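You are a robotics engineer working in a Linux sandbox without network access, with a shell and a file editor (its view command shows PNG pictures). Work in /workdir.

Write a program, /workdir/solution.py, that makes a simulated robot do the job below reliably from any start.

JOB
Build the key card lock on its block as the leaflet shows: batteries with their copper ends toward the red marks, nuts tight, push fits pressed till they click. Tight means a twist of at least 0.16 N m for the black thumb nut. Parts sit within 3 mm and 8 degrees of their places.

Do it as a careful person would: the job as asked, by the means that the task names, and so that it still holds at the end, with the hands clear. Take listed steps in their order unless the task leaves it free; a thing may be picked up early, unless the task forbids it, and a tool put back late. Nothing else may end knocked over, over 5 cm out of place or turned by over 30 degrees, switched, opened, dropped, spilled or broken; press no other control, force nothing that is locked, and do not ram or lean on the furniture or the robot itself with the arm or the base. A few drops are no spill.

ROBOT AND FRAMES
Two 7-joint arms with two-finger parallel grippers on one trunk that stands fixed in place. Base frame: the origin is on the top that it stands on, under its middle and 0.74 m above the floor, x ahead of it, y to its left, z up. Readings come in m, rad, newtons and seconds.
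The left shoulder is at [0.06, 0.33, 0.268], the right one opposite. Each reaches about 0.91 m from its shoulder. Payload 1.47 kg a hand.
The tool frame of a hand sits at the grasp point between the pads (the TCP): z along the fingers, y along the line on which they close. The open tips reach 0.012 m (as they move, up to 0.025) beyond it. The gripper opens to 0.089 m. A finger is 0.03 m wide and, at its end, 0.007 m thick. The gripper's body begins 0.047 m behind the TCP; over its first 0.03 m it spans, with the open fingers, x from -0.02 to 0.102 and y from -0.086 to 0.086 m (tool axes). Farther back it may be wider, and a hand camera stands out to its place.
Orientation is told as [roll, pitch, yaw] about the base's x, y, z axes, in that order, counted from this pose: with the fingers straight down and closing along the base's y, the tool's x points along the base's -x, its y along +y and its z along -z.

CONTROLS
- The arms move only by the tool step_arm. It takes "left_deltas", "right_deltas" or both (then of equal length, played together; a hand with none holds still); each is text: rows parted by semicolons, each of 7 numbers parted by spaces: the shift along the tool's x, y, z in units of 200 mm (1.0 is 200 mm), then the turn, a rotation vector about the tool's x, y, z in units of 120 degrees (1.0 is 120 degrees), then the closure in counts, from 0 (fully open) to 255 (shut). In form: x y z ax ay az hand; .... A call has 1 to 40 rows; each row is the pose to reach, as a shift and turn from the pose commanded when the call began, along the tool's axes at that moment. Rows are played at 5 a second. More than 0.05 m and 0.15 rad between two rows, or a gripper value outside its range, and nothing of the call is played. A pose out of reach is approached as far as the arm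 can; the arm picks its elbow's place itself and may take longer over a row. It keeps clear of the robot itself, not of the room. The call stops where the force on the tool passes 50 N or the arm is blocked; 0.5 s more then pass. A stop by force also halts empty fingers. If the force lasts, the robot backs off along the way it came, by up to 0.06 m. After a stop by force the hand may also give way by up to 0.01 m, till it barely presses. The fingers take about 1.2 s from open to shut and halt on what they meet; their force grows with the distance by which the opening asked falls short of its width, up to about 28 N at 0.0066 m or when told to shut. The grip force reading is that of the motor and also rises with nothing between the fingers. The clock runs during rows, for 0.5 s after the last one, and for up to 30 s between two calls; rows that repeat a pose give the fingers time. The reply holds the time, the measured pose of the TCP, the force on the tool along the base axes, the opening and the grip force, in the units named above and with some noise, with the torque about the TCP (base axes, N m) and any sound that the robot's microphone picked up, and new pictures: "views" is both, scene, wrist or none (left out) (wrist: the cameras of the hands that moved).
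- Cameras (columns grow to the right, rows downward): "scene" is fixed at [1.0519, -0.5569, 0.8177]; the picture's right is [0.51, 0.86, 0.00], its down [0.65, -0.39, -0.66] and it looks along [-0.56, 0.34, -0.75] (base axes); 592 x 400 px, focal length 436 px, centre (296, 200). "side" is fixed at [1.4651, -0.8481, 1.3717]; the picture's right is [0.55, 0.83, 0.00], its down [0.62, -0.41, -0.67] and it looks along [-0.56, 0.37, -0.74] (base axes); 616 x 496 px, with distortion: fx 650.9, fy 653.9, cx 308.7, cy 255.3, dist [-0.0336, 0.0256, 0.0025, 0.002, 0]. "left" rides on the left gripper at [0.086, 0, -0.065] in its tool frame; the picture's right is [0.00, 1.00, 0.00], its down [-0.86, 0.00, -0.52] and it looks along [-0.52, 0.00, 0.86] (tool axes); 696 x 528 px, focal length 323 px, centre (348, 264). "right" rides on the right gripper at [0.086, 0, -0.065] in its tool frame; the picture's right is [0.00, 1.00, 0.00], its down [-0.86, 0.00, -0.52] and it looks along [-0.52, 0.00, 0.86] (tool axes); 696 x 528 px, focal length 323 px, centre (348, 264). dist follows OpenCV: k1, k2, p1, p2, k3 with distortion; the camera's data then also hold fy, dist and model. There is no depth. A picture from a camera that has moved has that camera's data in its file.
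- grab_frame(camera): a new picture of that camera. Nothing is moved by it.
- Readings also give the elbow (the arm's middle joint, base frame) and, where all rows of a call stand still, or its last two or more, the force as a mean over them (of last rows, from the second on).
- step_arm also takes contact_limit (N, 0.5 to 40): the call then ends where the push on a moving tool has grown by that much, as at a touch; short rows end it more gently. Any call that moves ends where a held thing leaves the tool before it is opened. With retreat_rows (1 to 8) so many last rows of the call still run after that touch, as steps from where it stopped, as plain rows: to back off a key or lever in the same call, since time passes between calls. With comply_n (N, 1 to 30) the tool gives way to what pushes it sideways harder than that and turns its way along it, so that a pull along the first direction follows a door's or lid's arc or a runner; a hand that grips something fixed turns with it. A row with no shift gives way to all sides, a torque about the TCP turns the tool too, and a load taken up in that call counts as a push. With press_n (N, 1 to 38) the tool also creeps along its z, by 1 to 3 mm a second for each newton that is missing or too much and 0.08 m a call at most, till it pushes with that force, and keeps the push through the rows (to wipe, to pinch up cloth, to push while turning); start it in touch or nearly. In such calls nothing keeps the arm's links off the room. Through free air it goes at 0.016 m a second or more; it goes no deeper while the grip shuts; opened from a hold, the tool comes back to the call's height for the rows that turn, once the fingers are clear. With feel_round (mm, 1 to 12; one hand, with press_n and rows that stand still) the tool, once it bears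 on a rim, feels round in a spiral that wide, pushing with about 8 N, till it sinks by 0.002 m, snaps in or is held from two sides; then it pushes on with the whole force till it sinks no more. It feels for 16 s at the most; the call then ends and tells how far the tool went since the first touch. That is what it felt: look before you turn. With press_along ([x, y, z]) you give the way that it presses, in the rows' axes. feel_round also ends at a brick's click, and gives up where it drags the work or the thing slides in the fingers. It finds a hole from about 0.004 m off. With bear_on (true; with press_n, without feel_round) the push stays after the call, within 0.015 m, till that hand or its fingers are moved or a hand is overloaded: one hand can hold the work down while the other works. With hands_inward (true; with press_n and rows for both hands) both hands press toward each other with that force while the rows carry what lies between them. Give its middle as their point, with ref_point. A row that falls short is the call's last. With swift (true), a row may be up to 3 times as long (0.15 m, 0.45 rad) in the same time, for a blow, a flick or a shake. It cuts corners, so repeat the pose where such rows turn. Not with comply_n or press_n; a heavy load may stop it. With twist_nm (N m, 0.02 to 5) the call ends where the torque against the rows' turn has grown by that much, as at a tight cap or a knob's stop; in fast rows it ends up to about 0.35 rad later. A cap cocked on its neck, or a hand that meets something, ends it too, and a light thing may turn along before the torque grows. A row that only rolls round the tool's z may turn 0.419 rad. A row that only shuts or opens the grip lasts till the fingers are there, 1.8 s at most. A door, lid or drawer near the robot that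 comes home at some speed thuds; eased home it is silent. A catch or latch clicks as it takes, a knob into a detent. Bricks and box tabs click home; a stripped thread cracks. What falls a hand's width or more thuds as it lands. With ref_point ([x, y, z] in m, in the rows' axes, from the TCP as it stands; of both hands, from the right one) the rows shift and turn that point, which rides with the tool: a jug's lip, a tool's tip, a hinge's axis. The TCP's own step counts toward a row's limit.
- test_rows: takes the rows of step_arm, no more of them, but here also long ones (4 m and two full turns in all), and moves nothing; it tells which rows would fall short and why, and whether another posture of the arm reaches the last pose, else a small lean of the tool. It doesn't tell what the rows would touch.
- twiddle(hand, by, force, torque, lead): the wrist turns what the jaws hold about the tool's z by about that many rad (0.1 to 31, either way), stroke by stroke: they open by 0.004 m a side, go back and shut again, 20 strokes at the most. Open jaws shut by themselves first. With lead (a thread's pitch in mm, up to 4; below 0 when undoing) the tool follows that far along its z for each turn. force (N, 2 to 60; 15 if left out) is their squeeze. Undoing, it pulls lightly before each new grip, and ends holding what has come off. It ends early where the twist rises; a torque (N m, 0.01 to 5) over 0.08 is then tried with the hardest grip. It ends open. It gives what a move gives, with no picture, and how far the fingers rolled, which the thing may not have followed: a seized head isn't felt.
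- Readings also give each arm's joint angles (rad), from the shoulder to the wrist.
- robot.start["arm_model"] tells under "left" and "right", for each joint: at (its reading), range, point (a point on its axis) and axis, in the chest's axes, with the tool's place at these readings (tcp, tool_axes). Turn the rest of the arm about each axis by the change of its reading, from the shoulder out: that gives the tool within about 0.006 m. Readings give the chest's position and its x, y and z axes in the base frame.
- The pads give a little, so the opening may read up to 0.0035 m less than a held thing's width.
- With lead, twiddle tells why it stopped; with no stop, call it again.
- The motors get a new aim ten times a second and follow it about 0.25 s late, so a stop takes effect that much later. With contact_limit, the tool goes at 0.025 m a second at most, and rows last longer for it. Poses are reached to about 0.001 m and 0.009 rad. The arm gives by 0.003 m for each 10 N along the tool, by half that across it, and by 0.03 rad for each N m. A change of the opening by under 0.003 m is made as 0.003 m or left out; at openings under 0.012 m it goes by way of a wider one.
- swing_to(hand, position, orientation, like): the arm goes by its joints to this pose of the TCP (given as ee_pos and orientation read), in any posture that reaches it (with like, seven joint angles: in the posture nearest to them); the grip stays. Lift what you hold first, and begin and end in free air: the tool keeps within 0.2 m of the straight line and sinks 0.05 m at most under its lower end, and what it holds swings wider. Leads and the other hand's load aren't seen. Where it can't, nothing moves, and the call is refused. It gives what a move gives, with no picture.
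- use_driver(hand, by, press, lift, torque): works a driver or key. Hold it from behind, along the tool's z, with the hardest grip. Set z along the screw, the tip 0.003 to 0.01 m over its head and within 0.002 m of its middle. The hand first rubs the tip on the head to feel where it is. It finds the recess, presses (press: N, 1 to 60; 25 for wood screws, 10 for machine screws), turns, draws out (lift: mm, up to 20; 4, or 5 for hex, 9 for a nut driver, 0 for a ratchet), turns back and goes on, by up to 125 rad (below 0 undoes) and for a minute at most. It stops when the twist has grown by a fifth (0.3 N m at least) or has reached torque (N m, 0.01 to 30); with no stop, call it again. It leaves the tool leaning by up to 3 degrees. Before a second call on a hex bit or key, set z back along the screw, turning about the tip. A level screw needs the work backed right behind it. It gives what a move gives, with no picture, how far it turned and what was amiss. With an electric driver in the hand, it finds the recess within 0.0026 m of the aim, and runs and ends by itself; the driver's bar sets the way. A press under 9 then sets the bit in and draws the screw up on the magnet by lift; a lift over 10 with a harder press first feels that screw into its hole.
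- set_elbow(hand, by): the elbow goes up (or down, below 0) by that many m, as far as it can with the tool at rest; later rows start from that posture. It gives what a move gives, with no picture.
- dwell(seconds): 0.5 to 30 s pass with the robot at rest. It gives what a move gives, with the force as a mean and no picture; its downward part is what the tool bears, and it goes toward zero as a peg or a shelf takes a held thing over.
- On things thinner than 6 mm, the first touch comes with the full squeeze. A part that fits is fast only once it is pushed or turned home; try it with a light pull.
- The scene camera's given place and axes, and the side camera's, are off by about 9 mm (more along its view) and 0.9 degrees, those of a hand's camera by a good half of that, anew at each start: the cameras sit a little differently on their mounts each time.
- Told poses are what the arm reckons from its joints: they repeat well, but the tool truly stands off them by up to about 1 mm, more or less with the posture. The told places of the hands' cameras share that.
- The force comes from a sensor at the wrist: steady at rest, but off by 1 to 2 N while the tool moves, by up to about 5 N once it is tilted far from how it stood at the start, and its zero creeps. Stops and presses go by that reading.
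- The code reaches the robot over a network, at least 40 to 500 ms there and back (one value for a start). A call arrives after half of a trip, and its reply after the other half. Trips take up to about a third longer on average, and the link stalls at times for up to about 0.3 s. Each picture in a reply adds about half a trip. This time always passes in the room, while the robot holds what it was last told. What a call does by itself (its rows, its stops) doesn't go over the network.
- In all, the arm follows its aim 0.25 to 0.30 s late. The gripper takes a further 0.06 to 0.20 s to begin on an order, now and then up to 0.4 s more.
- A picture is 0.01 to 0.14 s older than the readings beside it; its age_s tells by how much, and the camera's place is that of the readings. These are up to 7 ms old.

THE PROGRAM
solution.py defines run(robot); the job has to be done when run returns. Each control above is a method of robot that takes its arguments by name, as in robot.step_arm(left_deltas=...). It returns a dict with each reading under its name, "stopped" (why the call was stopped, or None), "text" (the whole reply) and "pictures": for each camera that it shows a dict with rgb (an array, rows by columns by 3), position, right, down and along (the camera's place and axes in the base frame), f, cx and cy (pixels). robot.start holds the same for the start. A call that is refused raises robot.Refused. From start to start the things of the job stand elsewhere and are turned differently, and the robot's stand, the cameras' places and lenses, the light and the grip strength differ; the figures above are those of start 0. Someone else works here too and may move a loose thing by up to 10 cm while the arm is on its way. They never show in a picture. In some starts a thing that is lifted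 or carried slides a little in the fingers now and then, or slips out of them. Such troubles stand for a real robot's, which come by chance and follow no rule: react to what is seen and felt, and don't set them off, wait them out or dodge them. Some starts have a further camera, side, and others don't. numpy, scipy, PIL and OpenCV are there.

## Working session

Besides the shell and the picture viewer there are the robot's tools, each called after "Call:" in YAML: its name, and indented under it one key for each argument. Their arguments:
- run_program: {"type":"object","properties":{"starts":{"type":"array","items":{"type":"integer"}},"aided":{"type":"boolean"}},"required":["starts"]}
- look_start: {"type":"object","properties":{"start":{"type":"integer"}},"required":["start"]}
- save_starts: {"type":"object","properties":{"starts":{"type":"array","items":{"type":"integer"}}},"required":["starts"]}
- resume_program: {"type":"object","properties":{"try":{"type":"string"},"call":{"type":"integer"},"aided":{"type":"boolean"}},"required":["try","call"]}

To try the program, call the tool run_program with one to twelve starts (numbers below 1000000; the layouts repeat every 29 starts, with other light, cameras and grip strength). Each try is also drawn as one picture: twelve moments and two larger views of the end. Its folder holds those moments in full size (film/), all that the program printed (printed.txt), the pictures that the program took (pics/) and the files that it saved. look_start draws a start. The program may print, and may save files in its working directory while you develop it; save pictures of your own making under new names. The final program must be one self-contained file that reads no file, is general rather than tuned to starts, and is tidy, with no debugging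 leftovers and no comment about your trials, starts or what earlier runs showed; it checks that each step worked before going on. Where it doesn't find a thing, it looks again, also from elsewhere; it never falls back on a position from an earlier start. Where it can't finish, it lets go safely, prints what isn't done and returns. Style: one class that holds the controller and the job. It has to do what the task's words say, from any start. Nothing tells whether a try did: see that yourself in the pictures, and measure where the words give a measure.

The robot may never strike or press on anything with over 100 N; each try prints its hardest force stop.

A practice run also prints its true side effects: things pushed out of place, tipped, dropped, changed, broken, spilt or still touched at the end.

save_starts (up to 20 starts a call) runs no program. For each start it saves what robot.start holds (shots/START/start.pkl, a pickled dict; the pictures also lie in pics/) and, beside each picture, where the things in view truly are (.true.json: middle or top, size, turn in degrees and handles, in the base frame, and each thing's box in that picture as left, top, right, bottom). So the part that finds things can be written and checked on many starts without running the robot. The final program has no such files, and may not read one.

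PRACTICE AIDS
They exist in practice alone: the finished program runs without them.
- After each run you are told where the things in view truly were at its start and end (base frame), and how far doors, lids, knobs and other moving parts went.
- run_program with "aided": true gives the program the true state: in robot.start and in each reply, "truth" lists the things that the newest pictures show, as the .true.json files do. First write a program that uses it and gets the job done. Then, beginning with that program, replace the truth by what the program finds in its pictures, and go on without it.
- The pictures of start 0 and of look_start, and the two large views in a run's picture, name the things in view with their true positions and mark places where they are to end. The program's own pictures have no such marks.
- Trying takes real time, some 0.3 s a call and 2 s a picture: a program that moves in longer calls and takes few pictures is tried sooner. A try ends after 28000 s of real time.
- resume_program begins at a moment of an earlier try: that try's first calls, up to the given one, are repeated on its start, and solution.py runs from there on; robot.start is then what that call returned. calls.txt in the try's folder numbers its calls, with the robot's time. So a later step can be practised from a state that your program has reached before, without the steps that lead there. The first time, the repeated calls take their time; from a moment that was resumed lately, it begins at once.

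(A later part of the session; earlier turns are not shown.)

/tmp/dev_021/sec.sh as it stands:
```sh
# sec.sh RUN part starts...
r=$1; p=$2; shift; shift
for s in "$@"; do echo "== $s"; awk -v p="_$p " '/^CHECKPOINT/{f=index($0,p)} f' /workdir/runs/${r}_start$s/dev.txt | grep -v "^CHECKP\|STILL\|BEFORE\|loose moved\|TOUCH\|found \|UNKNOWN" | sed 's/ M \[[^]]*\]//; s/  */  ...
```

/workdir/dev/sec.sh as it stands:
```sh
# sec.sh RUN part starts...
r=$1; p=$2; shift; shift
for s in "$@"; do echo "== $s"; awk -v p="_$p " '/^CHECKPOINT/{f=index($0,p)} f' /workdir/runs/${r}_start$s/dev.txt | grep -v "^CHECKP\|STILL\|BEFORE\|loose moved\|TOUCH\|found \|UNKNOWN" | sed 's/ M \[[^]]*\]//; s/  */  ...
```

Call:
run_program:
  starts: [36,30,34,49,51,55,31,33,38]
  aided: true

```text
start 36: the program ran to its end; ended at 150 s after 107 calls; force stops 0; side effects: none; picture: runs/022_start36/film.png
truly, at the start (base frame, m): lock test block middle [0.548, -0.289, 0.051], turned -13.0 degrees; brass follower middle [0.776, -0.369, 0.015], turned -33.0 degrees; square spindle middle [0.762, -0.455, 0.033], turned -13.0 degrees; lock cover middle [0.523, -0.403, 0.025], turned -13.0 degrees; battery holder middle [0.236, -0.378, 0.016], turned -9.0 degrees; lock battery middle [0.22, -0.244, 0.015], turned -13.0 degrees; lock battery middle [0.303, -0.263, 0.015], turned 167.0 degrees; lock battery middle [0.208, -0.298, 0.015], turned 167.0 degrees; lock battery middle [0.291, -0.316, 0.015], turned -13.0 degrees; card reader module middle [0.369, -0.454, 0.019], turned -13.0 degrees; clutch motor middle [0.446, -0.471, 0.017], turned 57.0 degrees; black thumb nut middle [0.529, -0.489, 0.015], turned -13.0 degrees; black thumb nut middle [0.589,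 -0.503, 0.015], turned -13.0 degrees; lever handle middle [0.842, -0.441, 0.029], turned -13.0 degrees; privacy turn middle [0.656, -0.518, 0.02], turned 17.0 degrees; door lock leaflet middle [0.439, -0.018, 0.133], turned -3.0 degrees
truly, at the end (base frame, m): lock test block middle [0.548, -0.289, 0.051], turned -13.0 degrees; brass follower middle [0.776, -0.369, 0.015], turned -33.0 degrees; square spindle middle [0.762, -0.455, 0.033], turned -13.0 degrees; lock cover middle [0.581, -0.423, 0.025], turned -13.0 degrees; battery holder middle [0.236, -0.378, 0.016], turned -9.0 degrees; lock battery middle [0.22, -0.244, 0.015], turned -13.0 degrees; lock battery middle [0.303, -0.263, 0.015], turned 167.0 degrees; lock battery middle [0.208, -0.298, 0.015], turned 167.0 degrees; lock battery middle [0.291, -0.316, 0.015], turned -13.0 degrees; card reader module middle [0.369, -0.454, 0.019], turned -13.0 degrees; clutch motor middle [0.446, -0.471, 0.017], turned 57.0 degrees; black thumb nut middle [0.529, -0.489, 0.015], turned -13.0 degrees; black thumb nut middle [0.589, -0.503, 0.015], turned -13.0 degrees; lever handle middle [0.842, -0.441, 0.029], turned -13.0 degrees; privacy turn middle [0.683, -0.319, 0.094], turned -13.0 degrees; door lock kit board middle [0.532, -0.362, 0.016], turned -13.0 degrees
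EXC

start 30: the program ran to its end; ended at 317 s after 161 calls; force stops 0; side effects: none; picture: runs/022_start30/film.png
truly, at the start (base frame, m): lock test block middle [0.526, -0.096, 0.051], turned 9.0 degrees; brass follower middle [0.767, -0.085, 0.015], turned -11.0 degrees; square spindle middle [0.786, -0.17, 0.033], turned 9.0 degrees; lock cover middle [0.545, -0.211, 0.025], turned 9.0 degrees; battery holder middle [0.27, -0.295, 0.016], turned 13.0 degrees; lock battery middle [0.205, -0.178, 0.015], turned 9.0 degrees; lock battery middle [0.288, -0.164, 0.015], turned -171.0 degrees; lock battery middle [0.213, -0.232, 0.015], turned -171.0 degrees; lock battery middle [0.297, -0.218, 0.015], turned 9.0 degrees; card reader module middle [0.421, -0.316, 0.019], turned 9.0 degrees; clutch motor middle [0.499, -0.303, 0.017], turned 79.0 degrees; black thumb nut middle [0.583, -0.289, 0.015], turned 9.0 degrees; black thumb nut middle [0.644, -0.279, 0.015], turned 9.0 degrees; lever handle middle [0.855, -0.127, 0.029], turned 9.0 degrees; privacy turn middle [0.711, -0.268, 0.02], turned 39.0 degrees; door lock leaflet middle [0.503, 0.139, 0.133], turned 6.0 degrees
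truly, at the end (base frame, m): lock test block middle [0.526, -0.097, 0.051], turned 9.0 degrees; brass follower middle [0.767, -0.085, 0.015], turned -11.0 degrees; square spindle middle [0.786, -0.17, 0.033], turned 9.0 degrees; lock cover middle [0.525, -0.096, 0.065], turned 9.0 degrees; battery holder middle [0.27, -0.295, 0.016], turned 13.0 degrees; lock battery middle [0.205, -0.178, 0.015], turned 9.0 degrees; lock battery middle [0.288, -0.164, 0.015], turned -171.0 degrees; lock battery middle [0.213, -0.232, 0.015], turned -171.0 degrees; lock battery middle [0.298, -0.218, 0.015], turned 9.0 degrees; card reader module middle [0.421, -0.316, 0.019], turned 9.0 degrees; clutch motor middle [0.499, -0.303, 0.017], turned 79.0 degrees; black thumb nut middle [0.583, -0.289, 0.015], turned 9.0 degrees; black thumb nut middle [0.644, -0.279, 0.015], turned 9.0 degrees; lever handle middle [0.855, -0.127, 0.029], turned 9.0 degrees; privacy turn middle [0.662, -0.075, 0.094], turned 9.0 degrees; door lock kit board middle [0.538, -0.17, 0.016], turned 9.0 degrees
EXC

start 34: the program ran to its end; ended at 580 s after 312 calls; force stops 0; side effects: none; picture: runs/022_start34/film.png
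truly, at the start (base frame, m): lock test block middle [0.537, -0.228, 0.051], turned -5.0 degrees; brass follower middle [0.773, -0.275, 0.015], turned -25.0 degrees; square spindle middle [0.772, -0.362, 0.033], turned -5.0 degrees; lock cover middle [0.527, -0.344, 0.025], turned -5.0 degrees; battery holder middle [0.24, -0.359, 0.016], turned -1.0 degrees; lock battery middle [0.205, -0.229, 0.015], turned -5.0 degrees; lock battery middle [0.29, -0.236, 0.015], turned 175.0 degrees; lock battery middle [0.201, -0.284, 0.015], turned 175.0 degrees; lock battery middle [0.286, -0.291, 0.015], turned -5.0 degrees; card reader module middle [0.382, -0.416, 0.019], turned -5.0 degrees; clutch motor middle [0.461, -0.422, 0.017], turned 65.0 degrees; black thumb nut middle [0.545, -0.429, 0.015], turned -5.0 degrees; black thumb nut middle [0.607, -0.434, 0.015], turned -5.0 degrees; lever handle middle [0.849, -0.337, 0.029], turned -5.0 degrees; privacy turn middle [0.675, -0.439, 0.02], turned 25.0 degrees; door lock leaflet middle [0.591, 0.017, 0.133], turned -9.0 degrees
truly, at the end (base frame, m): lock test block middle [0.537, -0.228, 0.051], turned -5.0 degrees; brass follower middle [0.631, -0.235, 0.058], turned -5.0 degrees; square spindle middle [0.636, -0.235, 0.076], turned -5.0 degrees; lock cover middle [0.527, -0.344, 0.025], turned -5.0 degrees; battery holder middle [0.24, -0.359, 0.016], turned -1.0 degrees; lock battery middle [0.206, -0.229, 0.015], turned -5.0 degrees; lock battery middle [0.29, -0.236, 0.015], turned 175.0 degrees; lock battery middle [0.201, -0.284, 0.015], turned 175.0 degrees; lock battery middle [0.286, -0.291, 0.015], turned -5.0 degrees; card reader module middle [0.547, -0.229, 0.064], turned -5.0 degrees; clutch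 motor middle [0.594, -0.232, 0.06], turned -5.0 degrees; black thumb nut middle [0.546, -0.429, 0.015], turned -5.0 degrees; black thumb nut middle [0.607, -0.434, 0.015], turned -5.0 degrees; lever handle middle [0.849, -0.337, 0.029], turned -5.0 degrees; privacy turn middle [0.675, -0.439, 0.02], turned 25.0 degrees; door lock kit board middle [0.531, -0.302, 0.016], turned -5.0 degrees

start 49: the program ran to its end; ended at 593 s after 307 calls; force stops 0; side effects: none; picture: runs/022_start49/film.png
truly, at the start (base frame, m): lock test block middle [0.486, -0.204, 0.051], turned 96.0 degrees; brass follower middle [0.49, 0.037, 0.015], turned 76.0 degrees; square spindle middle [0.576, 0.051, 0.033], turned 96.0 degrees; lock cover middle [0.602, -0.192, 0.025], turned 96.0 degrees; battery holder middle [0.669, -0.472, 0.016], turned 100.0 degrees; lock battery middle [0.547, -0.529, 0.015], turned 96.0 degrees; lock battery middle [0.539, -0.445, 0.015], turned -84.0 degrees; lock battery middle [0.602, -0.524, 0.015], turned -84.0 degrees; lock battery middle [0.593, -0.439, 0.015], turned 96.0 degrees; card reader module middle [0.699, -0.322, 0.019], turned 96.0 degrees; clutch motor middle [0.691, -0.244, 0.017], turned 166.0 degrees; black thumb nut middle [0.683, -0.159, 0.015], turned 96.0 degrees; black thumb nut middle [0.676, -0.097, 0.015], turned 96.0 degrees; lever handle middle [0.537, 0.123, 0.029], turned 96.0 degrees; privacy turn middle [0.669, -0.03, 0.02], turned 126.0 degrees; door lock leaflet middle [0.218, -0.26, 0.133], turned 97.0 degrees
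truly, at the end (base frame, m): lock test block middle [0.485, -0.205, 0.051], turned 95.0 degrees; brass follower middle [0.49, 0.038, 0.015], turned 76.0 degrees; square spindle middle [0.576, 0.051, 0.033], turned 96.0 degrees; lock cover middle [0.603, -0.192, 0.025], turned 96.0 degrees; battery holder middle [0.492, -0.282, 0.059], turned 95.0 degrees; lock battery middle [0.547, -0.529, 0.015], turned 96.0 degrees; lock battery middle [0.504, -0.309, 0.062], turned 95.0 degrees; lock battery middle [0.602, -0.524, 0.015], turned -84.0 degrees; lock battery middle [0.499, -0.253, 0.062], turned 94.0 degrees; card reader module middle [0.485, -0.194, 0.061], turned 96.0 degrees; clutch motor middle [0.691, -0.243, 0.017], turned 166.0 degrees; black thumb nut middle [0.683, -0.159, 0.015], turned 96.0 degrees; black thumb nut middle [0.676, -0.097, 0.015], turned 96.0 degrees; lever handle middle [0.538, 0.123, 0.029], turned 96.0 degrees; privacy turn middle [0.67, -0.03, 0.02], turned 126.0 degrees; door lock kit board middle [0.561, -0.196, 0.016], turned 96.0 degrees

start 51: the program ran to its end; ended at 583 s after 302 calls; force stops 0; side effects: none; picture: runs/022_start51/film.png
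truly, at the start (base frame, m): lock test block middle [0.474, 0.083, 0.051], turned 164.0 degrees; brass follower middle [0.251, 0.175, 0.015], turned 144.0 degrees; square spindle middle [0.269, 0.26, 0.033], turned 164.0 degrees; lock cover middle [0.506, 0.195, 0.025], turned 164.0 degrees; battery holder middle [0.79, 0.155, 0.016], turned 168.0 degrees; lock battery middle [0.799, 0.02, 0.015], turned 164.0 degrees; lock battery middle [0.717, 0.043, 0.015], turned -16.0 degrees; lock battery middle [0.814, 0.073, 0.015], turned -16.0 degrees; lock battery middle [0.732, 0.096, 0.015], turned 164.0 degrees; card reader module middle [0.662, 0.238, 0.019], turned 164.0 degrees; clutch motor middle [0.586, 0.259, 0.017], turned -126.0 degrees; black thumb nut middle [0.504, 0.282, 0.015], turned 164.0 degrees; black thumb nut middle [0.444, 0.299, 0.015], turned 164.0 degrees; lever handle middle [0.189, 0.251, 0.029], turned 164.0 degrees; privacy turn middle [0.379, 0.317, 0.02], turned -166.0 degrees; door lock leaflet middle [0.354, -0.122, 0.133], turned 166.0 degrees
truly, at the end (base frame, m): lock test block middle [0.473, 0.083, 0.051], turned 164.0 degrees; brass follower middle [0.384, 0.108, 0.058], turned 165.0 degrees; square spindle middle [0.379, 0.109, 0.076], turned 165.0 degrees; lock cover middle [0.505, 0.195, 0.025], turned 164.0 degrees; battery holder middle [0.79, 0.155, 0.016], turned 168.0 degrees; lock battery middle [0.799, 0.02, 0.015], turned 164.0 degrees; lock battery middle [0.717, 0.043, 0.015], turned -16.0 degrees; lock battery middle [0.814, 0.073, 0.015], turned -16.0 degrees; lock battery middle [0.732, 0.096, 0.015], turned 164.0 degrees; card reader module middle [0.463, 0.085, 0.062], turned 165.0 degrees; clutch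 motor middle [0.418, 0.098, 0.06], turned 165.0 degrees; black thumb nut middle [0.504, 0.282, 0.015], turned 164.0 degrees; black thumb nut middle [0.444, 0.299, 0.015], turned 164.0 degrees; lever handle middle [0.189, 0.251, 0.029], turned 164.0 degrees; privacy turn middle [0.379, 0.317, 0.02], turned -166.0 degrees; door lock kit board middle [0.494, 0.155, 0.016], turned 164.0 degrees

start 55: the program ran to its end; ended at 317 s after 160 calls; force stops 0; side effects: none; picture: runs/022_start55/film.png
truly, at the start (base frame, m): lock test block middle [0.614, -0.24, 0.051], turned -7.0 degrees; brass follower middle [0.849, -0.295, 0.015], turned -27.0 degrees; square spindle middle [0.844, -0.382, 0.033], turned -7.0 degrees; lock cover middle [0.601, -0.356, 0.025], turned -7.0 degrees; battery holder middle [0.313, -0.361, 0.016], turned -3.0 degrees; lock battery middle [0.283, -0.23, 0.015], turned -7.0 degrees; lock battery middle [0.367, -0.24, 0.015], turned 173.0 degrees; lock battery middle [0.277, -0.285, 0.015], turned 173.0 degrees; lock battery middle [0.361, -0.295, 0.015], turned -7.0 degrees; card reader module middle [0.453, -0.423, 0.019], turned -7.0 degrees; clutch motor middle [0.532, -0.432, 0.017], turned 63.0 degrees; black thumb nut middle [0.616, -0.441, 0.015], turned -7.0 degrees; black thumb nut middle [0.678, -0.448, 0.015], turned -7.0 degrees; lever handle middle [0.922, -0.359, 0.029], turned -7.0 degrees; privacy turn middle [0.745, -0.456, 0.02], turned 23.0 degrees; door lock leaflet middle [0.666, 0.009, 0.133], turned -8.0 degrees
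truly, at the end (base frame, m): lock test block middle [0.613, -0.24, 0.051], turned -7.0 degrees; brass follower middle [0.849, -0.295, 0.015], turned -27.0 degrees; square spindle middle [0.844, -0.382, 0.033], turned -7.0 degrees; lock cover middle [0.612, -0.239, 0.065], turned -7.0 degrees; battery holder middle [0.313, -0.361, 0.016], turned -3.0 degrees; lock battery middle [0.283, -0.23, 0.015], turned -7.0 degrees; lock battery middle [0.367, -0.24, 0.015], turned 173.0 degrees; lock battery middle [0.277, -0.285, 0.015], turned 173.0 degrees; lock battery middle [0.361, -0.294, 0.015], turned -7.0 degrees; card reader module middle [0.453, -0.423, 0.019], turned -7.0 degrees; clutch motor middle [0.532, -0.432, 0.017], turned 63.0 degrees; black thumb nut middle [0.616, -0.441, 0.015], turned -7.0 degrees; black thumb nut middle [0.678, -0.448, 0.015], turned -7.0 degrees; lever handle middle [0.923, -0.359, 0.029], turned -7.0 degrees; privacy turn middle [0.75, -0.256, 0.094], turned -7.0 degrees; door lock kit board middle [0.606, -0.314, 0.016], turned -7.0 degrees
EXC

start 31: the program ran to its end; ended at 487 s after 299 calls; force stops 0; side effects: none; picture: runs/022_start31/film.png
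truly, at the start (base frame, m): lock test block middle [0.574, -0.222, 0.051], turned -4.0 degrees; brass follower middle [0.811, -0.268, 0.015], turned -24.0 degrees; square spindle middle [0.81, -0.355, 0.033], turned -4.0 degrees; lock cover middle [0.565, -0.339, 0.025], turned -4.0 degrees; battery holder middle [0.278, -0.355, 0.016], turned 0.0 degrees; lock battery middle [0.243, -0.225, 0.015], turned -4.0 degrees; lock battery middle [0.328, -0.232, 0.015], turned 176.0 degrees; lock battery middle [0.239, -0.28, 0.015], turned 176.0 degrees; lock battery middle [0.324, -0.287, 0.015], turned -4.0 degrees; card reader module middle [0.421, -0.411, 0.019], turned -4.0 degrees; clutch motor middle [0.499, -0.417, 0.017], turned 66.0 degrees; black thumb nut middle [0.584, -0.423, 0.015], turned -4.0 degrees; black thumb nut middle [0.646, -0.428, 0.015], turned -4.0 degrees; lever handle middle [0.887, -0.329, 0.029], turned -4.0 degrees; privacy turn middle [0.714, -0.433, 0.02], turned 26.0 degrees; door lock leaflet middle [0.664, 0.001, 0.133], turned -9.0 degrees
truly, at the end (base frame, m): lock test block middle [0.572, -0.223, 0.051], turned -4.0 degrees; brass follower middle [0.665, -0.231, 0.058], turned -3.0 degrees; square spindle middle [0.671, -0.231, 0.076], turned -3.0 degrees; lock cover middle [0.524, -0.304, 0.025], turned -4.0 degrees; battery holder middle [0.279, -0.355, 0.016], turned 0.0 degrees; lock battery middle [0.243, -0.225, 0.015], turned -4.0 degrees; lock battery middle [0.328, -0.232, 0.015], turned 176.0 degrees; lock battery middle [0.239, -0.28, 0.015], turned 176.0 degrees; lock battery middle [0.324, -0.287, 0.015], turned -4.0 degrees; card reader module middle [0.583, -0.223, 0.062], turned -4.0 degrees; clutch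 motor middle [0.629, -0.227, 0.06], turned -4.0 degrees; black thumb nut middle [0.584, -0.423, 0.015], turned -4.0 degrees; black thumb nut middle [0.646, -0.428, 0.015], turned -4.0 degrees; lever handle middle [0.887, -0.329, 0.029], turned -4.0 degrees; privacy turn middle [0.714, -0.433, 0.02], turned 26.0 degrees; door lock kit board middle [0.569, -0.297, 0.016], turned -4.0 degrees

start 33: the program ran to its end; ended at 581 s after 351 calls; force stops 0; side effects: none; picture: runs/022_start33/film.png
truly, at the start (base frame, m): lock test block middle [0.559, -0.105, 0.051], turned 7.0 degrees; brass follower middle [0.8, -0.106, 0.015], turned -13.0 degrees; square spindle middle [0.815, -0.191, 0.033], turned 7.0 degrees; lock cover middle [0.572, -0.221, 0.025], turned 7.0 degrees; battery holder middle [0.294, -0.292, 0.016], turned 11.0 degrees; lock battery middle [0.234, -0.171, 0.015], turned 7.0 degrees; lock battery middle [0.319, -0.161, 0.015], turned -173.0 degrees; lock battery middle [0.24, -0.226, 0.015], turned -173.0 degrees; lock battery middle [0.325, -0.216, 0.015], turned 7.0 degrees; card reader module middle [0.444, -0.32, 0.019], turned 7.0 degrees; clutch motor middle [0.522, -0.311, 0.017], turned 77.0 degrees; black thumb nut middle [0.607, -0.301, 0.015], turned 7.0 degrees; black thumb nut middle [0.668, -0.294, 0.015], turned 7.0 degrees; lever handle middle [0.886, -0.152, 0.029], turned 7.0 degrees; privacy turn middle [0.736, -0.286, 0.02], turned 37.0 degrees; door lock leaflet middle [0.584, 0.161, 0.133], turned 0.0 degrees
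truly, at the end (base frame, m): lock test block middle [0.559, -0.106, 0.051], turned 7.0 degrees; brass follower middle [0.801, -0.105, 0.015], turned -13.0 degrees; square spindle middle [0.816, -0.191, 0.033], turned 7.0 degrees; lock cover middle [0.573, -0.221, 0.025], turned 7.0 degrees; battery holder middle [0.483, -0.115, 0.059], turned 7.0 degrees; lock battery middle [0.235, -0.171, 0.015], turned 7.0 degrees; lock battery middle [0.456, -0.127, 0.062], turned 6.0 degrees; lock battery middle [0.241, -0.226, 0.015], turned -173.0 degrees; lock battery middle [0.512, -0.12, 0.062], turned 6.0 degrees; card reader module middle [0.57, -0.105, 0.061], turned 7.0 degrees; clutch motor middle [0.523, -0.311, 0.017], turned 77.0 degrees; black thumb nut middle [0.607, -0.301, 0.015], turned 7.0 degrees; black thumb nut middle [0.669, -0.294, 0.015], turned 7.0 degrees; lever handle middle [0.887, -0.152, 0.029], turned 7.0 degrees; privacy turn middle [0.736, -0.286, 0.02], turned 37.0 degrees; door lock kit board middle [0.568, -0.18, 0.016], turned 7.0 degrees

start 38: the program ran to its end; ended at 565 s after 352 calls; force stops 0; side effects: none; picture: runs/022_start38/film.png
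truly, at the start (base frame, m): lock test block middle [0.528, 0.159, 0.051], turned 81.0 degrees; brass follower middle [0.594, 0.391, 0.015], turned 61.0 degrees; square spindle middle [0.681, 0.382, 0.033], turned 81.0 degrees; lock cover middle [0.643, 0.14, 0.025], turned 81.0 degrees; battery holder middle [0.635, -0.147, 0.016], turned 85.0 degrees; lock battery middle [0.503, -0.171, 0.015], turned 81.0 degrees; lock battery middle [0.516, -0.087, 0.015], turned -99.0 degrees; lock battery middle [0.557, -0.18, 0.015], turned -99.0 degrees; lock battery middle [0.571, -0.096, 0.015], turned 81.0 degrees; card reader module middle [0.703, -0.01, 0.019], turned 81.0 degrees; clutch motor middle [0.716, 0.068, 0.017], turned 151.0 degrees; black thumb nut middle [0.729, 0.152, 0.015], turned 81.0 degrees; black thumb nut middle [0.739, 0.213, 0.015], turned 81.0 degrees; lever handle middle [0.662, 0.461, 0.029], turned 81.0 degrees; privacy turn middle [0.75, 0.28, 0.02], turned 111.0 degrees; door lock leaflet middle [0.29, 0.328, 0.133], turned 88.0 degrees
truly, at the end (base frame, m): lock test block middle [0.528, 0.159, 0.051], turned 81.0 degrees; brass follower middle [0.594, 0.392, 0.015], turned 61.0 degrees; square spindle middle [0.681, 0.383, 0.033], turned 81.0 degrees; lock cover middle [0.643, 0.141, 0.025], turned 81.0 degrees; battery holder middle [0.515, 0.083, 0.059], turned 81.0 degrees; lock battery middle [0.503, -0.171, 0.015], turned 81.0 degrees; lock battery middle [0.519, 0.054, 0.062], turned 81.0 degrees; lock battery middle [0.557, -0.18, 0.015], turned -99.0 degrees; lock battery middle [0.528, 0.11, 0.062], turned 80.0 degrees; card reader module middle [0.53, 0.168, 0.065], turned 80.0 degrees; clutch motor middle [0.716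, 0.068, 0.017], turned 151.0 degrees; black thumb nut middle [0.729, 0.152, 0.015], turned 81.0 degrees; black thumb nut middle [0.739, 0.213, 0.015], turned 81.0 degrees; lever handle middle [0.662, 0.462, 0.029], turned 81.0 degrees; privacy turn middle [0.75, 0.28, 0.02], turned 111.0 degrees; door lock kit board middle [0.602, 0.147, 0.016], turned 81.0 degrees
```

```bash
cd /workdir && tail -4 runs/022_start30/dev.txt | cut -c1-200; for p in reader holder battery; do for s in 34 51 31 49 33 38; do grep -h "^SCAN $p" runs/022_start$s/dev.txt | sed "s/^SCAN/$s/"; done; done
```

```text
    pickle.dump(st, open(f'cp_{name}.pkl', 'wb'))
    ~~~~~~~~~~~^^^^^^^^^^^^^^^^^^^^^^^^^^^^^^^^^^
AttributeError: Can't get local object 'run.<locals>.<lambda>'

34 reader x: -0.5,-0.4>6.6 -1.0,0.7>5.9 -2.1,-0.0>7.7 -1.1,-0.5>6.4 -1.3,0.2>5.7 1.5,0.2>6.1 1.5,-0.6>6.1 0.6,0.1>5.8 2.9,0.4>6.0
34 reader y: -1.1,-1.7>5.2 0.6,-2.0>5.4 -1.2,-1.1>6.2 0.7,-0.3>5.6 -1.1,0.2>6.8 -1.3,0.1>5.3 1.6,1.0>5.7 0.1,1.1>5.5 -0.2,2.1>5.7
51 reader x: -1.9,0.5>6.2 -0.2,-0.2>6.5 -0.2,0.1>5.6 -0.7,0.1>5.7 -0.5,0.4>6.3 -0.4,0.1>6.0 -0.1,0.1>6.7 2.1,0.1>6.3 -0.5,0.0>6.1
51 reader y: 1.8,-2.1>6.1 -0.5,-1.2>5.8 -0.3,-0.8>6.1 -0.1,-0.7>7.7 -0.4,0.3>6.4 -0.1,0.4>6.1 -0.2,1.1>7.1 -0.3,1.3>6.0 0.4,1.7>5.3
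31 reader x: -1.9,0.1>7.5 -0.6,0.2>5.3 -0.6,-0.0>5.8 -0.7,0.0>5.4 -0.6,0.4>5.4 -0.2,-0.3>6.5 -0.1,0.5>5.3 2.8,0.2>6.2 2.6,-0.3>6.4
31 reader y: -0.2,-1.8>5.7 -0.0,-1.7>5.5 -0.3,-0.7>5.4 -0.1,-0.4>5.2 -0.2,-0.0>5.8 -0.1,0.6>6.1 -0.3,0.9>6.1 -0.1,0.7>5.3 0.8,3.1>6.0
49 reader x: -0.3,0.1>7.4 -1.0,-0.6>5.6 -1.0,0.6>6.5 -1.2,-0.0>6.9 -1.1,0.3>6.7 0.8,-0.2>5.5 -1.5,-0.7>6.0 3.9,1.1>5.9 1.4,0.0>5.7
49 reader y: -0.7,-2.2>5.7 0.7,-1.4>5.6 -0.1,-0.5>5.0 -1.3,-0.9>6.3 1.1,0.5>5.5 -1.5,0.4>6.8 0.7,0.9>5.4 -1.3,1.1>5.4 1.3,2.4>5.6
33 reader x: -1.7,0.0>7.6 -0.4,-0.0>7.6 -0.3,-0.0>7.0 -0.6,-0.0>6.7 -0.6,0.1>6.9 -0.3,-0.2>7.9 -0.3,0.4>6.8 -0.1,0.5>7.2 1.4,-0.2>6.3
33 reader y: 0.7,-1.4>5.9 -0.5,-1.6>6.9 -0.2,-0.8>7.6 -0.3,-0.5>6.8 -0.4,-0.1>7.2 -0.2,0.2>7.4 -0.1,0.9>7.0 -0.3,1.2>6.6 0.9,2.6>6.6
38 reader x: -1.2,-0.2>7.9 -0.6,0.7>7.1 -0.9,-0.6>7.0 -0.9,-0.7>6.5 -0.8,0.3>6.5 -0.6,-0.6>6.7 -0.6,-0.5>7.0 1.9,0.2>6.0 2.5,-0.1>6.3
38 reader y: 0.0,-1.3>5.5 0.2,-2.3>6.0 -0.9,-1.1>6.7 -0.9,-1.0>7.0 -0.8,-1.1>6.6 -1.1,0.4>5.5 1.5,1.5>5.5 -1.3,0.5>4.9 0.9,2.7>5.6
49 holder x: -1.9,-0.2>3.3 -2.0,-0.3>2.9 0.7,0.3>2.1 -0.1,-0.1>2.1 -0.0,-0.1>2.0 0.5,-0.3>1.1 0.7,0.0>1.0 0.7,-0.2>2.3 2.7,0.2>3.3
49 holder y: -0.3,-2.9>3.5 0.6,-0.6>1.2 -0.0,-0.7>0.8 0.0,-0.6>0.9 -0.1,-0.5>0.8 0.2,0.1>1.0 0.0,0.7>1.0 -0.2,1.0>1.0 0.1,1.4>2.7
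33 holder x: -1.3,-0.4>2.9 -1.0,-0.1>1.2 -1.1,0.2>1.5 -0.3,0.0>1.5 -0.5,-0.2>1.4 -0.4,-0.0>2.6 1.9,-0.2>3.0 -0.0,-0.1>2.8 3.4,0.4>3.0
33 holder y: -0.2,-2.4>4.3 -0.6,-0.5>3.3 0.6,-1.3>3.5 -0.2,-0.2>1.8 -0.4,0.2>1.5 -0.1,0.4>2.9 -0.3,0.2>2.3 -0.4,0.7>2.9 0.6,2.8>4.3
38 holder x: -1.0,0.1>1.3 -1.3,-0.3>1.5 -0.7,0.3>1.1 -0.7,0.4>1.6 -0.3,-0.2>1.6 0.2,-0.1>1.5 0.8,0.1>2.9 0.7,-0.2>1.6 1.4,-0.1>2.9
38 holder y: 0.9,-0.9>2.3 0.5,-1.1>2.9 0.5,-1.4>1.9 -0.0,-1.2>1.4 0.1,-0.5>1.6 -0.0,1.4>4.5 0.3,0.2>2.3 -0.1,0.9>2.2 -0.3,1.8>1.9
49 battery x: -2.2,-0.5>11.6 -1.7,0.0>11.9 -0.8,-0.3>5.7 -0.3,-0.1>5.8 -0.4,-0.1>6.3 0.6,-0.2>7.5 0.9,0.4>7.6 1.8,-0.1>11.5 1.8,0.3>11.7
49 battery y: -0.4,-1.6>6.0 -0.4,-1.2>6.1 0.7,-2.0>7.2 -0.3,-0.4>6.0 -0.4,-0.1>6.0 0.6,0.5>7.2 -0.7,0.3>5.9 -0.3,1.5>6.6 0.5,2.0>6.8
49 battery x: -0.6,-0.1>5.6 -2.5,0.1>11.4 -0.6,-0.4>5.3 -0.5,-0.3>5.4 -0.6,-0.2>5.4 0.8,0.7>7.1 0.3,0.1>7.2 2.0,-0.1>11.4 2.2,-0.1>11.2
49 battery y: -0.7,-1.8>5.7 0.3,-1.6>7.0 0.3,-1.0>6.7 -0.6,-0.4>5.4 0.3,0.0>7.0 -0.8,0.2>6.0 0.6,1.4>6.9 -0.7,0.6>5.5 0.5,2.2>7.0
33 battery x: -2.0,0.2>14.0 -1.6,0.1>14.1 -1.0,0.4>14.0 -0.6,-0.2>14.0 1.2,0.1>7.2 -0.5,0.0>14.2 1.1,-0.0>7.3 1.1,-0.1>8.1 2.7,-0.1>9.8
33 battery y: 1.0,-1.7>9.1 -0.0,-2.0>12.6 -1.1,-1.3>14.2 0.7,-0.3>7.3 -1.1,-0.0>13.9 0.7,-0.0>7.7 -0.4,1.6>14.1 -0.5,1.5>14.1 0.9,1.5>8.7
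33 battery x: -0.7,0.1>5.6 -2.0,-0.3>12.1 -0.5,-0.2>6.1 -0.8,0.1>6.0 0.9,0.2>7.4 0.8,-0.1>7.1 1.2,0.2>7.3 1.2,-0.0>7.2 2.0,-0.0>11.7
33 battery y: -0.6,-1.8>6.5 0.5,-1.0>7.3 -0.6,-0.6>5.8 0.9,-0.9>7.2 -0.6,0.2>5.7 0.7,0.8>7.2 -0.5,0.7>6.0 -0.9,1.3>6.0 0.8,2.5>7.4
38 battery x: -2.3,-0.1>13.4 -0.1,0.0>7.6 -1.3,0.0>13.1 0.0,-0.3>7.4 0.0,-0.2>7.8 -0.0,-0.1>7.2 1.2,-0.0>9.1 1.9,0.2>13.5 2.5,-0.0>13.2
38 battery y: -0.2,-1.3>7.5 0.1,-1.1>7.5 -0.1,-0.7>7.4 -0.0,-0.9>7.4 0.2,-0.3>7.4 -0.1,-0.1>7.2 -0.2,0.3>7.2 -0.1,0.6>7.2 -0.2,1.5>7.1
38 battery x: -0.4,0.3>6.2 -2.8,-0.1>11.8 -0.5,-0.1>5.7 -0.5,-0.2>5.6 -0.5,-0.3>6.2 0.8,0.4>7.9 0.8,0.7>7.5 1.4,-0.6>7.7 2.3,0.6>11.9
38 battery y: -0.4,-1.5>5.9 0.5,-1.7>7.6 -0.4,-0.6>5.9 -0.4,-1.0>6.1 0.6,0.2>7.6 -0.4,-0.1>6.1 -0.4,0.4>6.4 -0.4,0.9>6.5 0.9,2.8>7.8
```

```bash
cd /workdir && sh dev/sec.sh 022 reader 34 51 38 | grep -v "^SCAN\|HELD take\|measure_block\|taken" | cut -c1-200
```

```text
== 34
PLAN reader right cost 0.36 lean 0/0 x-axis [-0. 1. 0.] tip [-5. 0. 10.55] 0.1 s at 35 s
 TRUE reader off by [-0.5 -0.1 -0.3] yaw -1 tilt 0
 HELD line_up reader off by [-0.4 -0.4 -0.6] yaw 0 tilt 0
 34 measure_held reader moved (0.00 -0.94 0.00 | 0.14 0.00 -0.00) share 0.64 at (11.37 0.80 61.10 | 0.14 0.00 0.12)
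 HELD scan reader off by [ 0.6 0. -0.3] yaw -1 tilt 4
FEEL from [1.71 1.3 5.57]
 [76 step_arm] the right tool went since the first touch: [-0.009, -0.0079, 0.0001]
 felt 10.8 s (-6.53 -7.23 5.63 | 0.00 0.27 -0.99) F [-2.4 -2.7 9.3] w 20.4
 HELD feel reader off by [ 0.4 0. -0.4] yaw -0 tilt 5
 eased 1.5 s (-6.73 -7.24 5.63 | 0.00 0.27 -0.99) F [0.7 0.2 1.1] w 20.4
FEEL from [-1.54 -1.33 4.72]
 [81 step_arm] the right tool went since the first touch: [-0.0029, 0.0005, -0.0021] | stopped in row 5 (right hand): it sank and bears again, or is held from two sides; 
 felt 12.6 s (-1.35 -0.82 2.91 | 0.53 -4.89 0.20) F [0.9 0.6 1.2] w 20.4
 HELD feel reader off by [ 0.5 0.4 -0.1] yaw 0 tilt 10
 eased 1.7 s (-1.35 -0.82 2.91 | 0.53 -4.89 0.20) F [0.8 0.2 0.5] w 20.4
 touch (-1.40 -1.01 3.88 | 0.64 -3.97 0.20) F [0.3 0.3 1.3] w 20.4
 press 12 (-1.42 -0.62 3.05 | 0.52 -4.49 0.09) F [-2.4 -0.4 13.3] w 20.4
 press 21 (-1.33 -0.58 2.78 | 0.12 -4.66 0.10) F [-2.7 -0.4 22. ] w 20.4
 press 30 (-1.06 -0.63 2.16 | 0.35 -5.23 0.15) F [-1. 0.2 30.9] w 20.4
 press 38 (-0.38 -0.34 1.85 | 0.64 -5.86 0.08) F [ 1.7 -0.5 37. ] w 20.1
 eased 1.1 s (-0.28 -0.33 1.85 | 0.64 -5.86 0.08) F [1. 0.5 0.7] w 20.1
 touch tip [10.98 0.81 65.29] F [-0.1 0.6 0.7] w 0.0
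 press 12 tip [11.27 0.5 64.79] F [-1.7 0.3 12.8] w 0.0
 press 21 tip [11.17 0.49 64.59] F [-0.5 -0.6 20.6] w 0.0
 press 30 tip [11.97 0.48 64.09] F [-0.8 0.4 30.5] w 0.0
 press 38 tip [12.05 0.44 63.89] F [ 1. 0.9 37.1] w 0.0
 eased 1.1 s tip [11.61 0.29 64.39] F [-0.7 0.4 2. ] w 0.0
TROUBLE the reader did not come fast at call 101 tool (11.76 0.41 114.55 | -126.31 126.93 -1.13) q [ 0.25 0.21 -0.04 2.1 0.01 0.8 1.85]
== 51
PLAN reader left cost 0.16 lean 0/0 x-axis [-0. 1. 0.] tip [-5. 0. 10.55] 0.1 s at 41 s
 TRUE reader off by [-0.4 -0.8 -0.3] yaw -0 tilt 0
 HELD line_up reader off by [-0.5 0.2 0.4] yaw -0 tilt 0
 37 measure_held reader moved (0.00 -0.34 0.00 | 0.15 0.00 -0.00) share 0.50 at (11.27 -1.07 61.09 | 0.15 0.11 0.07)
 HELD scan reader off by [ 0.3 0.2 -0.8] yaw 0 tilt 2
FEEL from [2.04 1.51 6.14]
 [79 step_arm] the left tool went since the first touch: [0.0025, 0.0005, -0.0028]
 felt 17.6 s (0.12 0.32 2.87 | 0.42 -2.06 0.24) F [-0.1 0.5 10.4] w 20.0
 HELD feel reader off by [-0.4 0.4 -0.2] yaw -0 tilt 4
 eased 1.7 s (0.07 0.35 2.78 | 0.37 -2.18 0.24) F [ 1. -0.3 0.7] w 20.0
FEEL from [-1.65 -1.86 5.97]
 [84 step_arm] the left tool went since the first touch: [-0.003, -0.0004, -0.0013]
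 felt 17.6 s (-0.04 0.59 4.03 | 1.44 1.84 0.65) F [12.6 -4.5 4. ] w 20.3
 HELD feel reader off by [-0.2 0.7 -0.1] yaw 0 tilt 1
 eased 1.8 s (-0.13 0.50 4.03 | 1.32 1.84 0.76) F [0.9 0.3 0.5] w 20.3
 touch (-0.03 0.53 4.06 | 1.16 1.44 0.41) F [ 0.5 -0.3 0.4] w 20.3
 press 12 (0.20 0.69 3.32 | 1.05 0.63 0.35) F [ 0. -1.2 10.4] w 20.3
 [89 step_arm] heard: snap
 press 21 (0.15 0.82 0.61 | 0.76 0.75 0.24) F [-1.1 -0.2 18.8] w 20.3
 eased 1.2 s (0.25 0.85 0.61 | 0.76 0.75 0.24) F [-0.4 0.1 0.9] w 20.3
 94 measure_seated reader moved (-0.02 0.10 -0.00 | -0.00 0.00 -0.06) share 0.73 at (10.98 0.10 42.00 | -0.00 -0.00 -0.06)
 TRUE reader off by [ 0.4 -0.1 1.2] yaw 1 tilt 2
== 38
PLAN reader right cost 0.82 lean 7/8 x-axis [ 0. -0.99 0.13] tip [-5. -0.55 12.59] 0.1 s at 389 s
 TRUE reader off by [-0.1 0.2 -0.3] yaw 0 tilt 0
 HELD line_up reader off by [ 0. -0.1 0.5] yaw -0 tilt 1
 257 measure_held reader moved (0.00 0.31 -0.03 | 0.28 -0.00 0.00) share 0.59 at (10.10 -0.81 60.25 | 0.29 0.31 -0.13)
 HELD scan reader off by [-0.5 -0.1 -0.4] yaw 0 tilt 5
FEEL from [2.07 0.65 5.54]
 [299 step_arm] the right tool went since the first touch: [-0.0015, -0.0044, -0.0009]
 felt 17.2 s (-1.46 0.72 4.78 | -1.01 -1.76 0.08) F [3.8 5.1 2.9] w 20.3
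 HELD feel reader off by [ 0. -1.2 -0. ] yaw 0 tilt 7
 eased 1.0 s (-1.29 0.95 5.18 | -1.01 -1.76 0.08) F [ 0.1 -0.5 0.7] w 20.3
FEEL from [-0.78 -1.9 4.96]
 [304 step_arm] the right tool went since the first touch: [-0.0056, -0.0074, 0.0007]
 felt 12.5 s (-8.02 2.63 5.07 | -0.10 -0.22 -2.43) F [-2.2 1. 5.4] w 20.3
 HELD feel reader off by [-0.1 -0.1 0.2] yaw 1 tilt 5
 eased 1.0 s (-7.76 2.45 5.08 | -0.10 -0.28 -2.54) F [ 0. 0.2 -0.1] w 20.3
 touch (-7.51 2.43 5.08 | -0.10 -0.28 -2.02) F [ 0.7 -0.7 0.1] w 20.3
 touch (-1.21 -0.24 5.04 | -0.09 0.17 0.38) F [-0.4 -3.7 2.2] w 20.3
 touch (-1.11 0.32 5.62 | 0.02 0.28 -0.38) F [-0.1 -3.7 0.8] w 20.3
 touch (1.25 1.16 4.99 | 0.14 -0.51 0.30) F [-0.2 -1. 0.6] w 20.3
 touch (-1.38 -1.57 5.92 | -0.21 0.40 -0.11) F [-0.7 -2.3 0.2] w 20.3
 touch (-1.11 -1.41 5.54 | 0.20 -0.00 -0.17) F [-1.3 -4.4 2.8] w 20.3
 touch (-1.13 -1.37 5.73 | -0.09 0.28 -0.21) F [-0.5 -1.9 0.9] w 20.3
 touch (-1.12 0.94 4.74 | 0.08 -0.00 -0.28) F [ 0.4 -3. 1. ] w 20.3
 touch (-1.20 1.06 5.04 | 0.08 -0.00 0.23) F [ 0.1 -0.9 0.7] w 20.3
 touch (-1.31 -0.10 5.49 | -0.32 -0.28 -0.30) F [ 0.8 -0.3 0.4] w 20.3
 touch (-1.25 -0.28 5.13 | 0.20 0.11 0.22) F [ 0.4 -0.3 0.6] w 20.3
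 touch (-1.29 -1.83 4.87 | -0.21 -0.17 -0.26) F [ 0.4 -0.7 0.8] w 20.3
 touch (0.21 -1.65 4.43 | 0.20 0.11 0.33) F [-0.1 -1.4 0.7] w 20.3
 press 12 (-0.82 -1.32 3.82 | -0.44 -0.57 -0.09) F [-2.6 -4.8 10.5] w 20.3
 press 21 (-0.86 -1.55 3.52 | -1.18 -1.98 0.00) F [ 0.5 -1.3 18.3] w 20.3
 press 30 (-0.87 -1.36 2.71 | -1.59 -2.55 0.04) F [-0.2 -2.4 29.6] w 20.8
 [335 step_arm] stopped in row 7 (right hand): the arm was blocked; the commanded pose is now the measured one
 press 38 (-0.83 -1.32 3.16 | -1.47 -3.06 0.17) F [-0.3 -1.4 1.1] w 20.3
 eased 0.8 s (-0.72 -1.40 3.46 | -1.47 -3.06 0.17) F [ 0.3 -1. 0.8] w 20.3
 touch tip [11.47 -0.04 66.8 ] F [-0.5 -0.8 1.4] w 0.0
 press 12 tip [12.04 -0.58 65.9 ] F [-2.5 -2.5 12.1] w 0.0
 press 21 tip [12.18 -0.57 65.7 ] F [-2.6 -2.3 21.2] w 0.0
 press 30 tip [12.31 -0.1 65.91] F [ 0. -0.1 28.8] w 0.0
 press 38 tip [12.48 0.04 65.72] F [-0.4 -0.8 38.2] w 0.0
 eased 1.1 s tip [12.38 -0.59 66.62] F [-0.5 -0.8 1.3] w 0.0
TROUBLE the reader did not come fast at call 348 tool (11.64 0.17 115.96 | 125.62 125.75 0.66) q [ 0.78 0.84 0.07 1.11 -0.06 1.15 -2.13]
END 564.6
```

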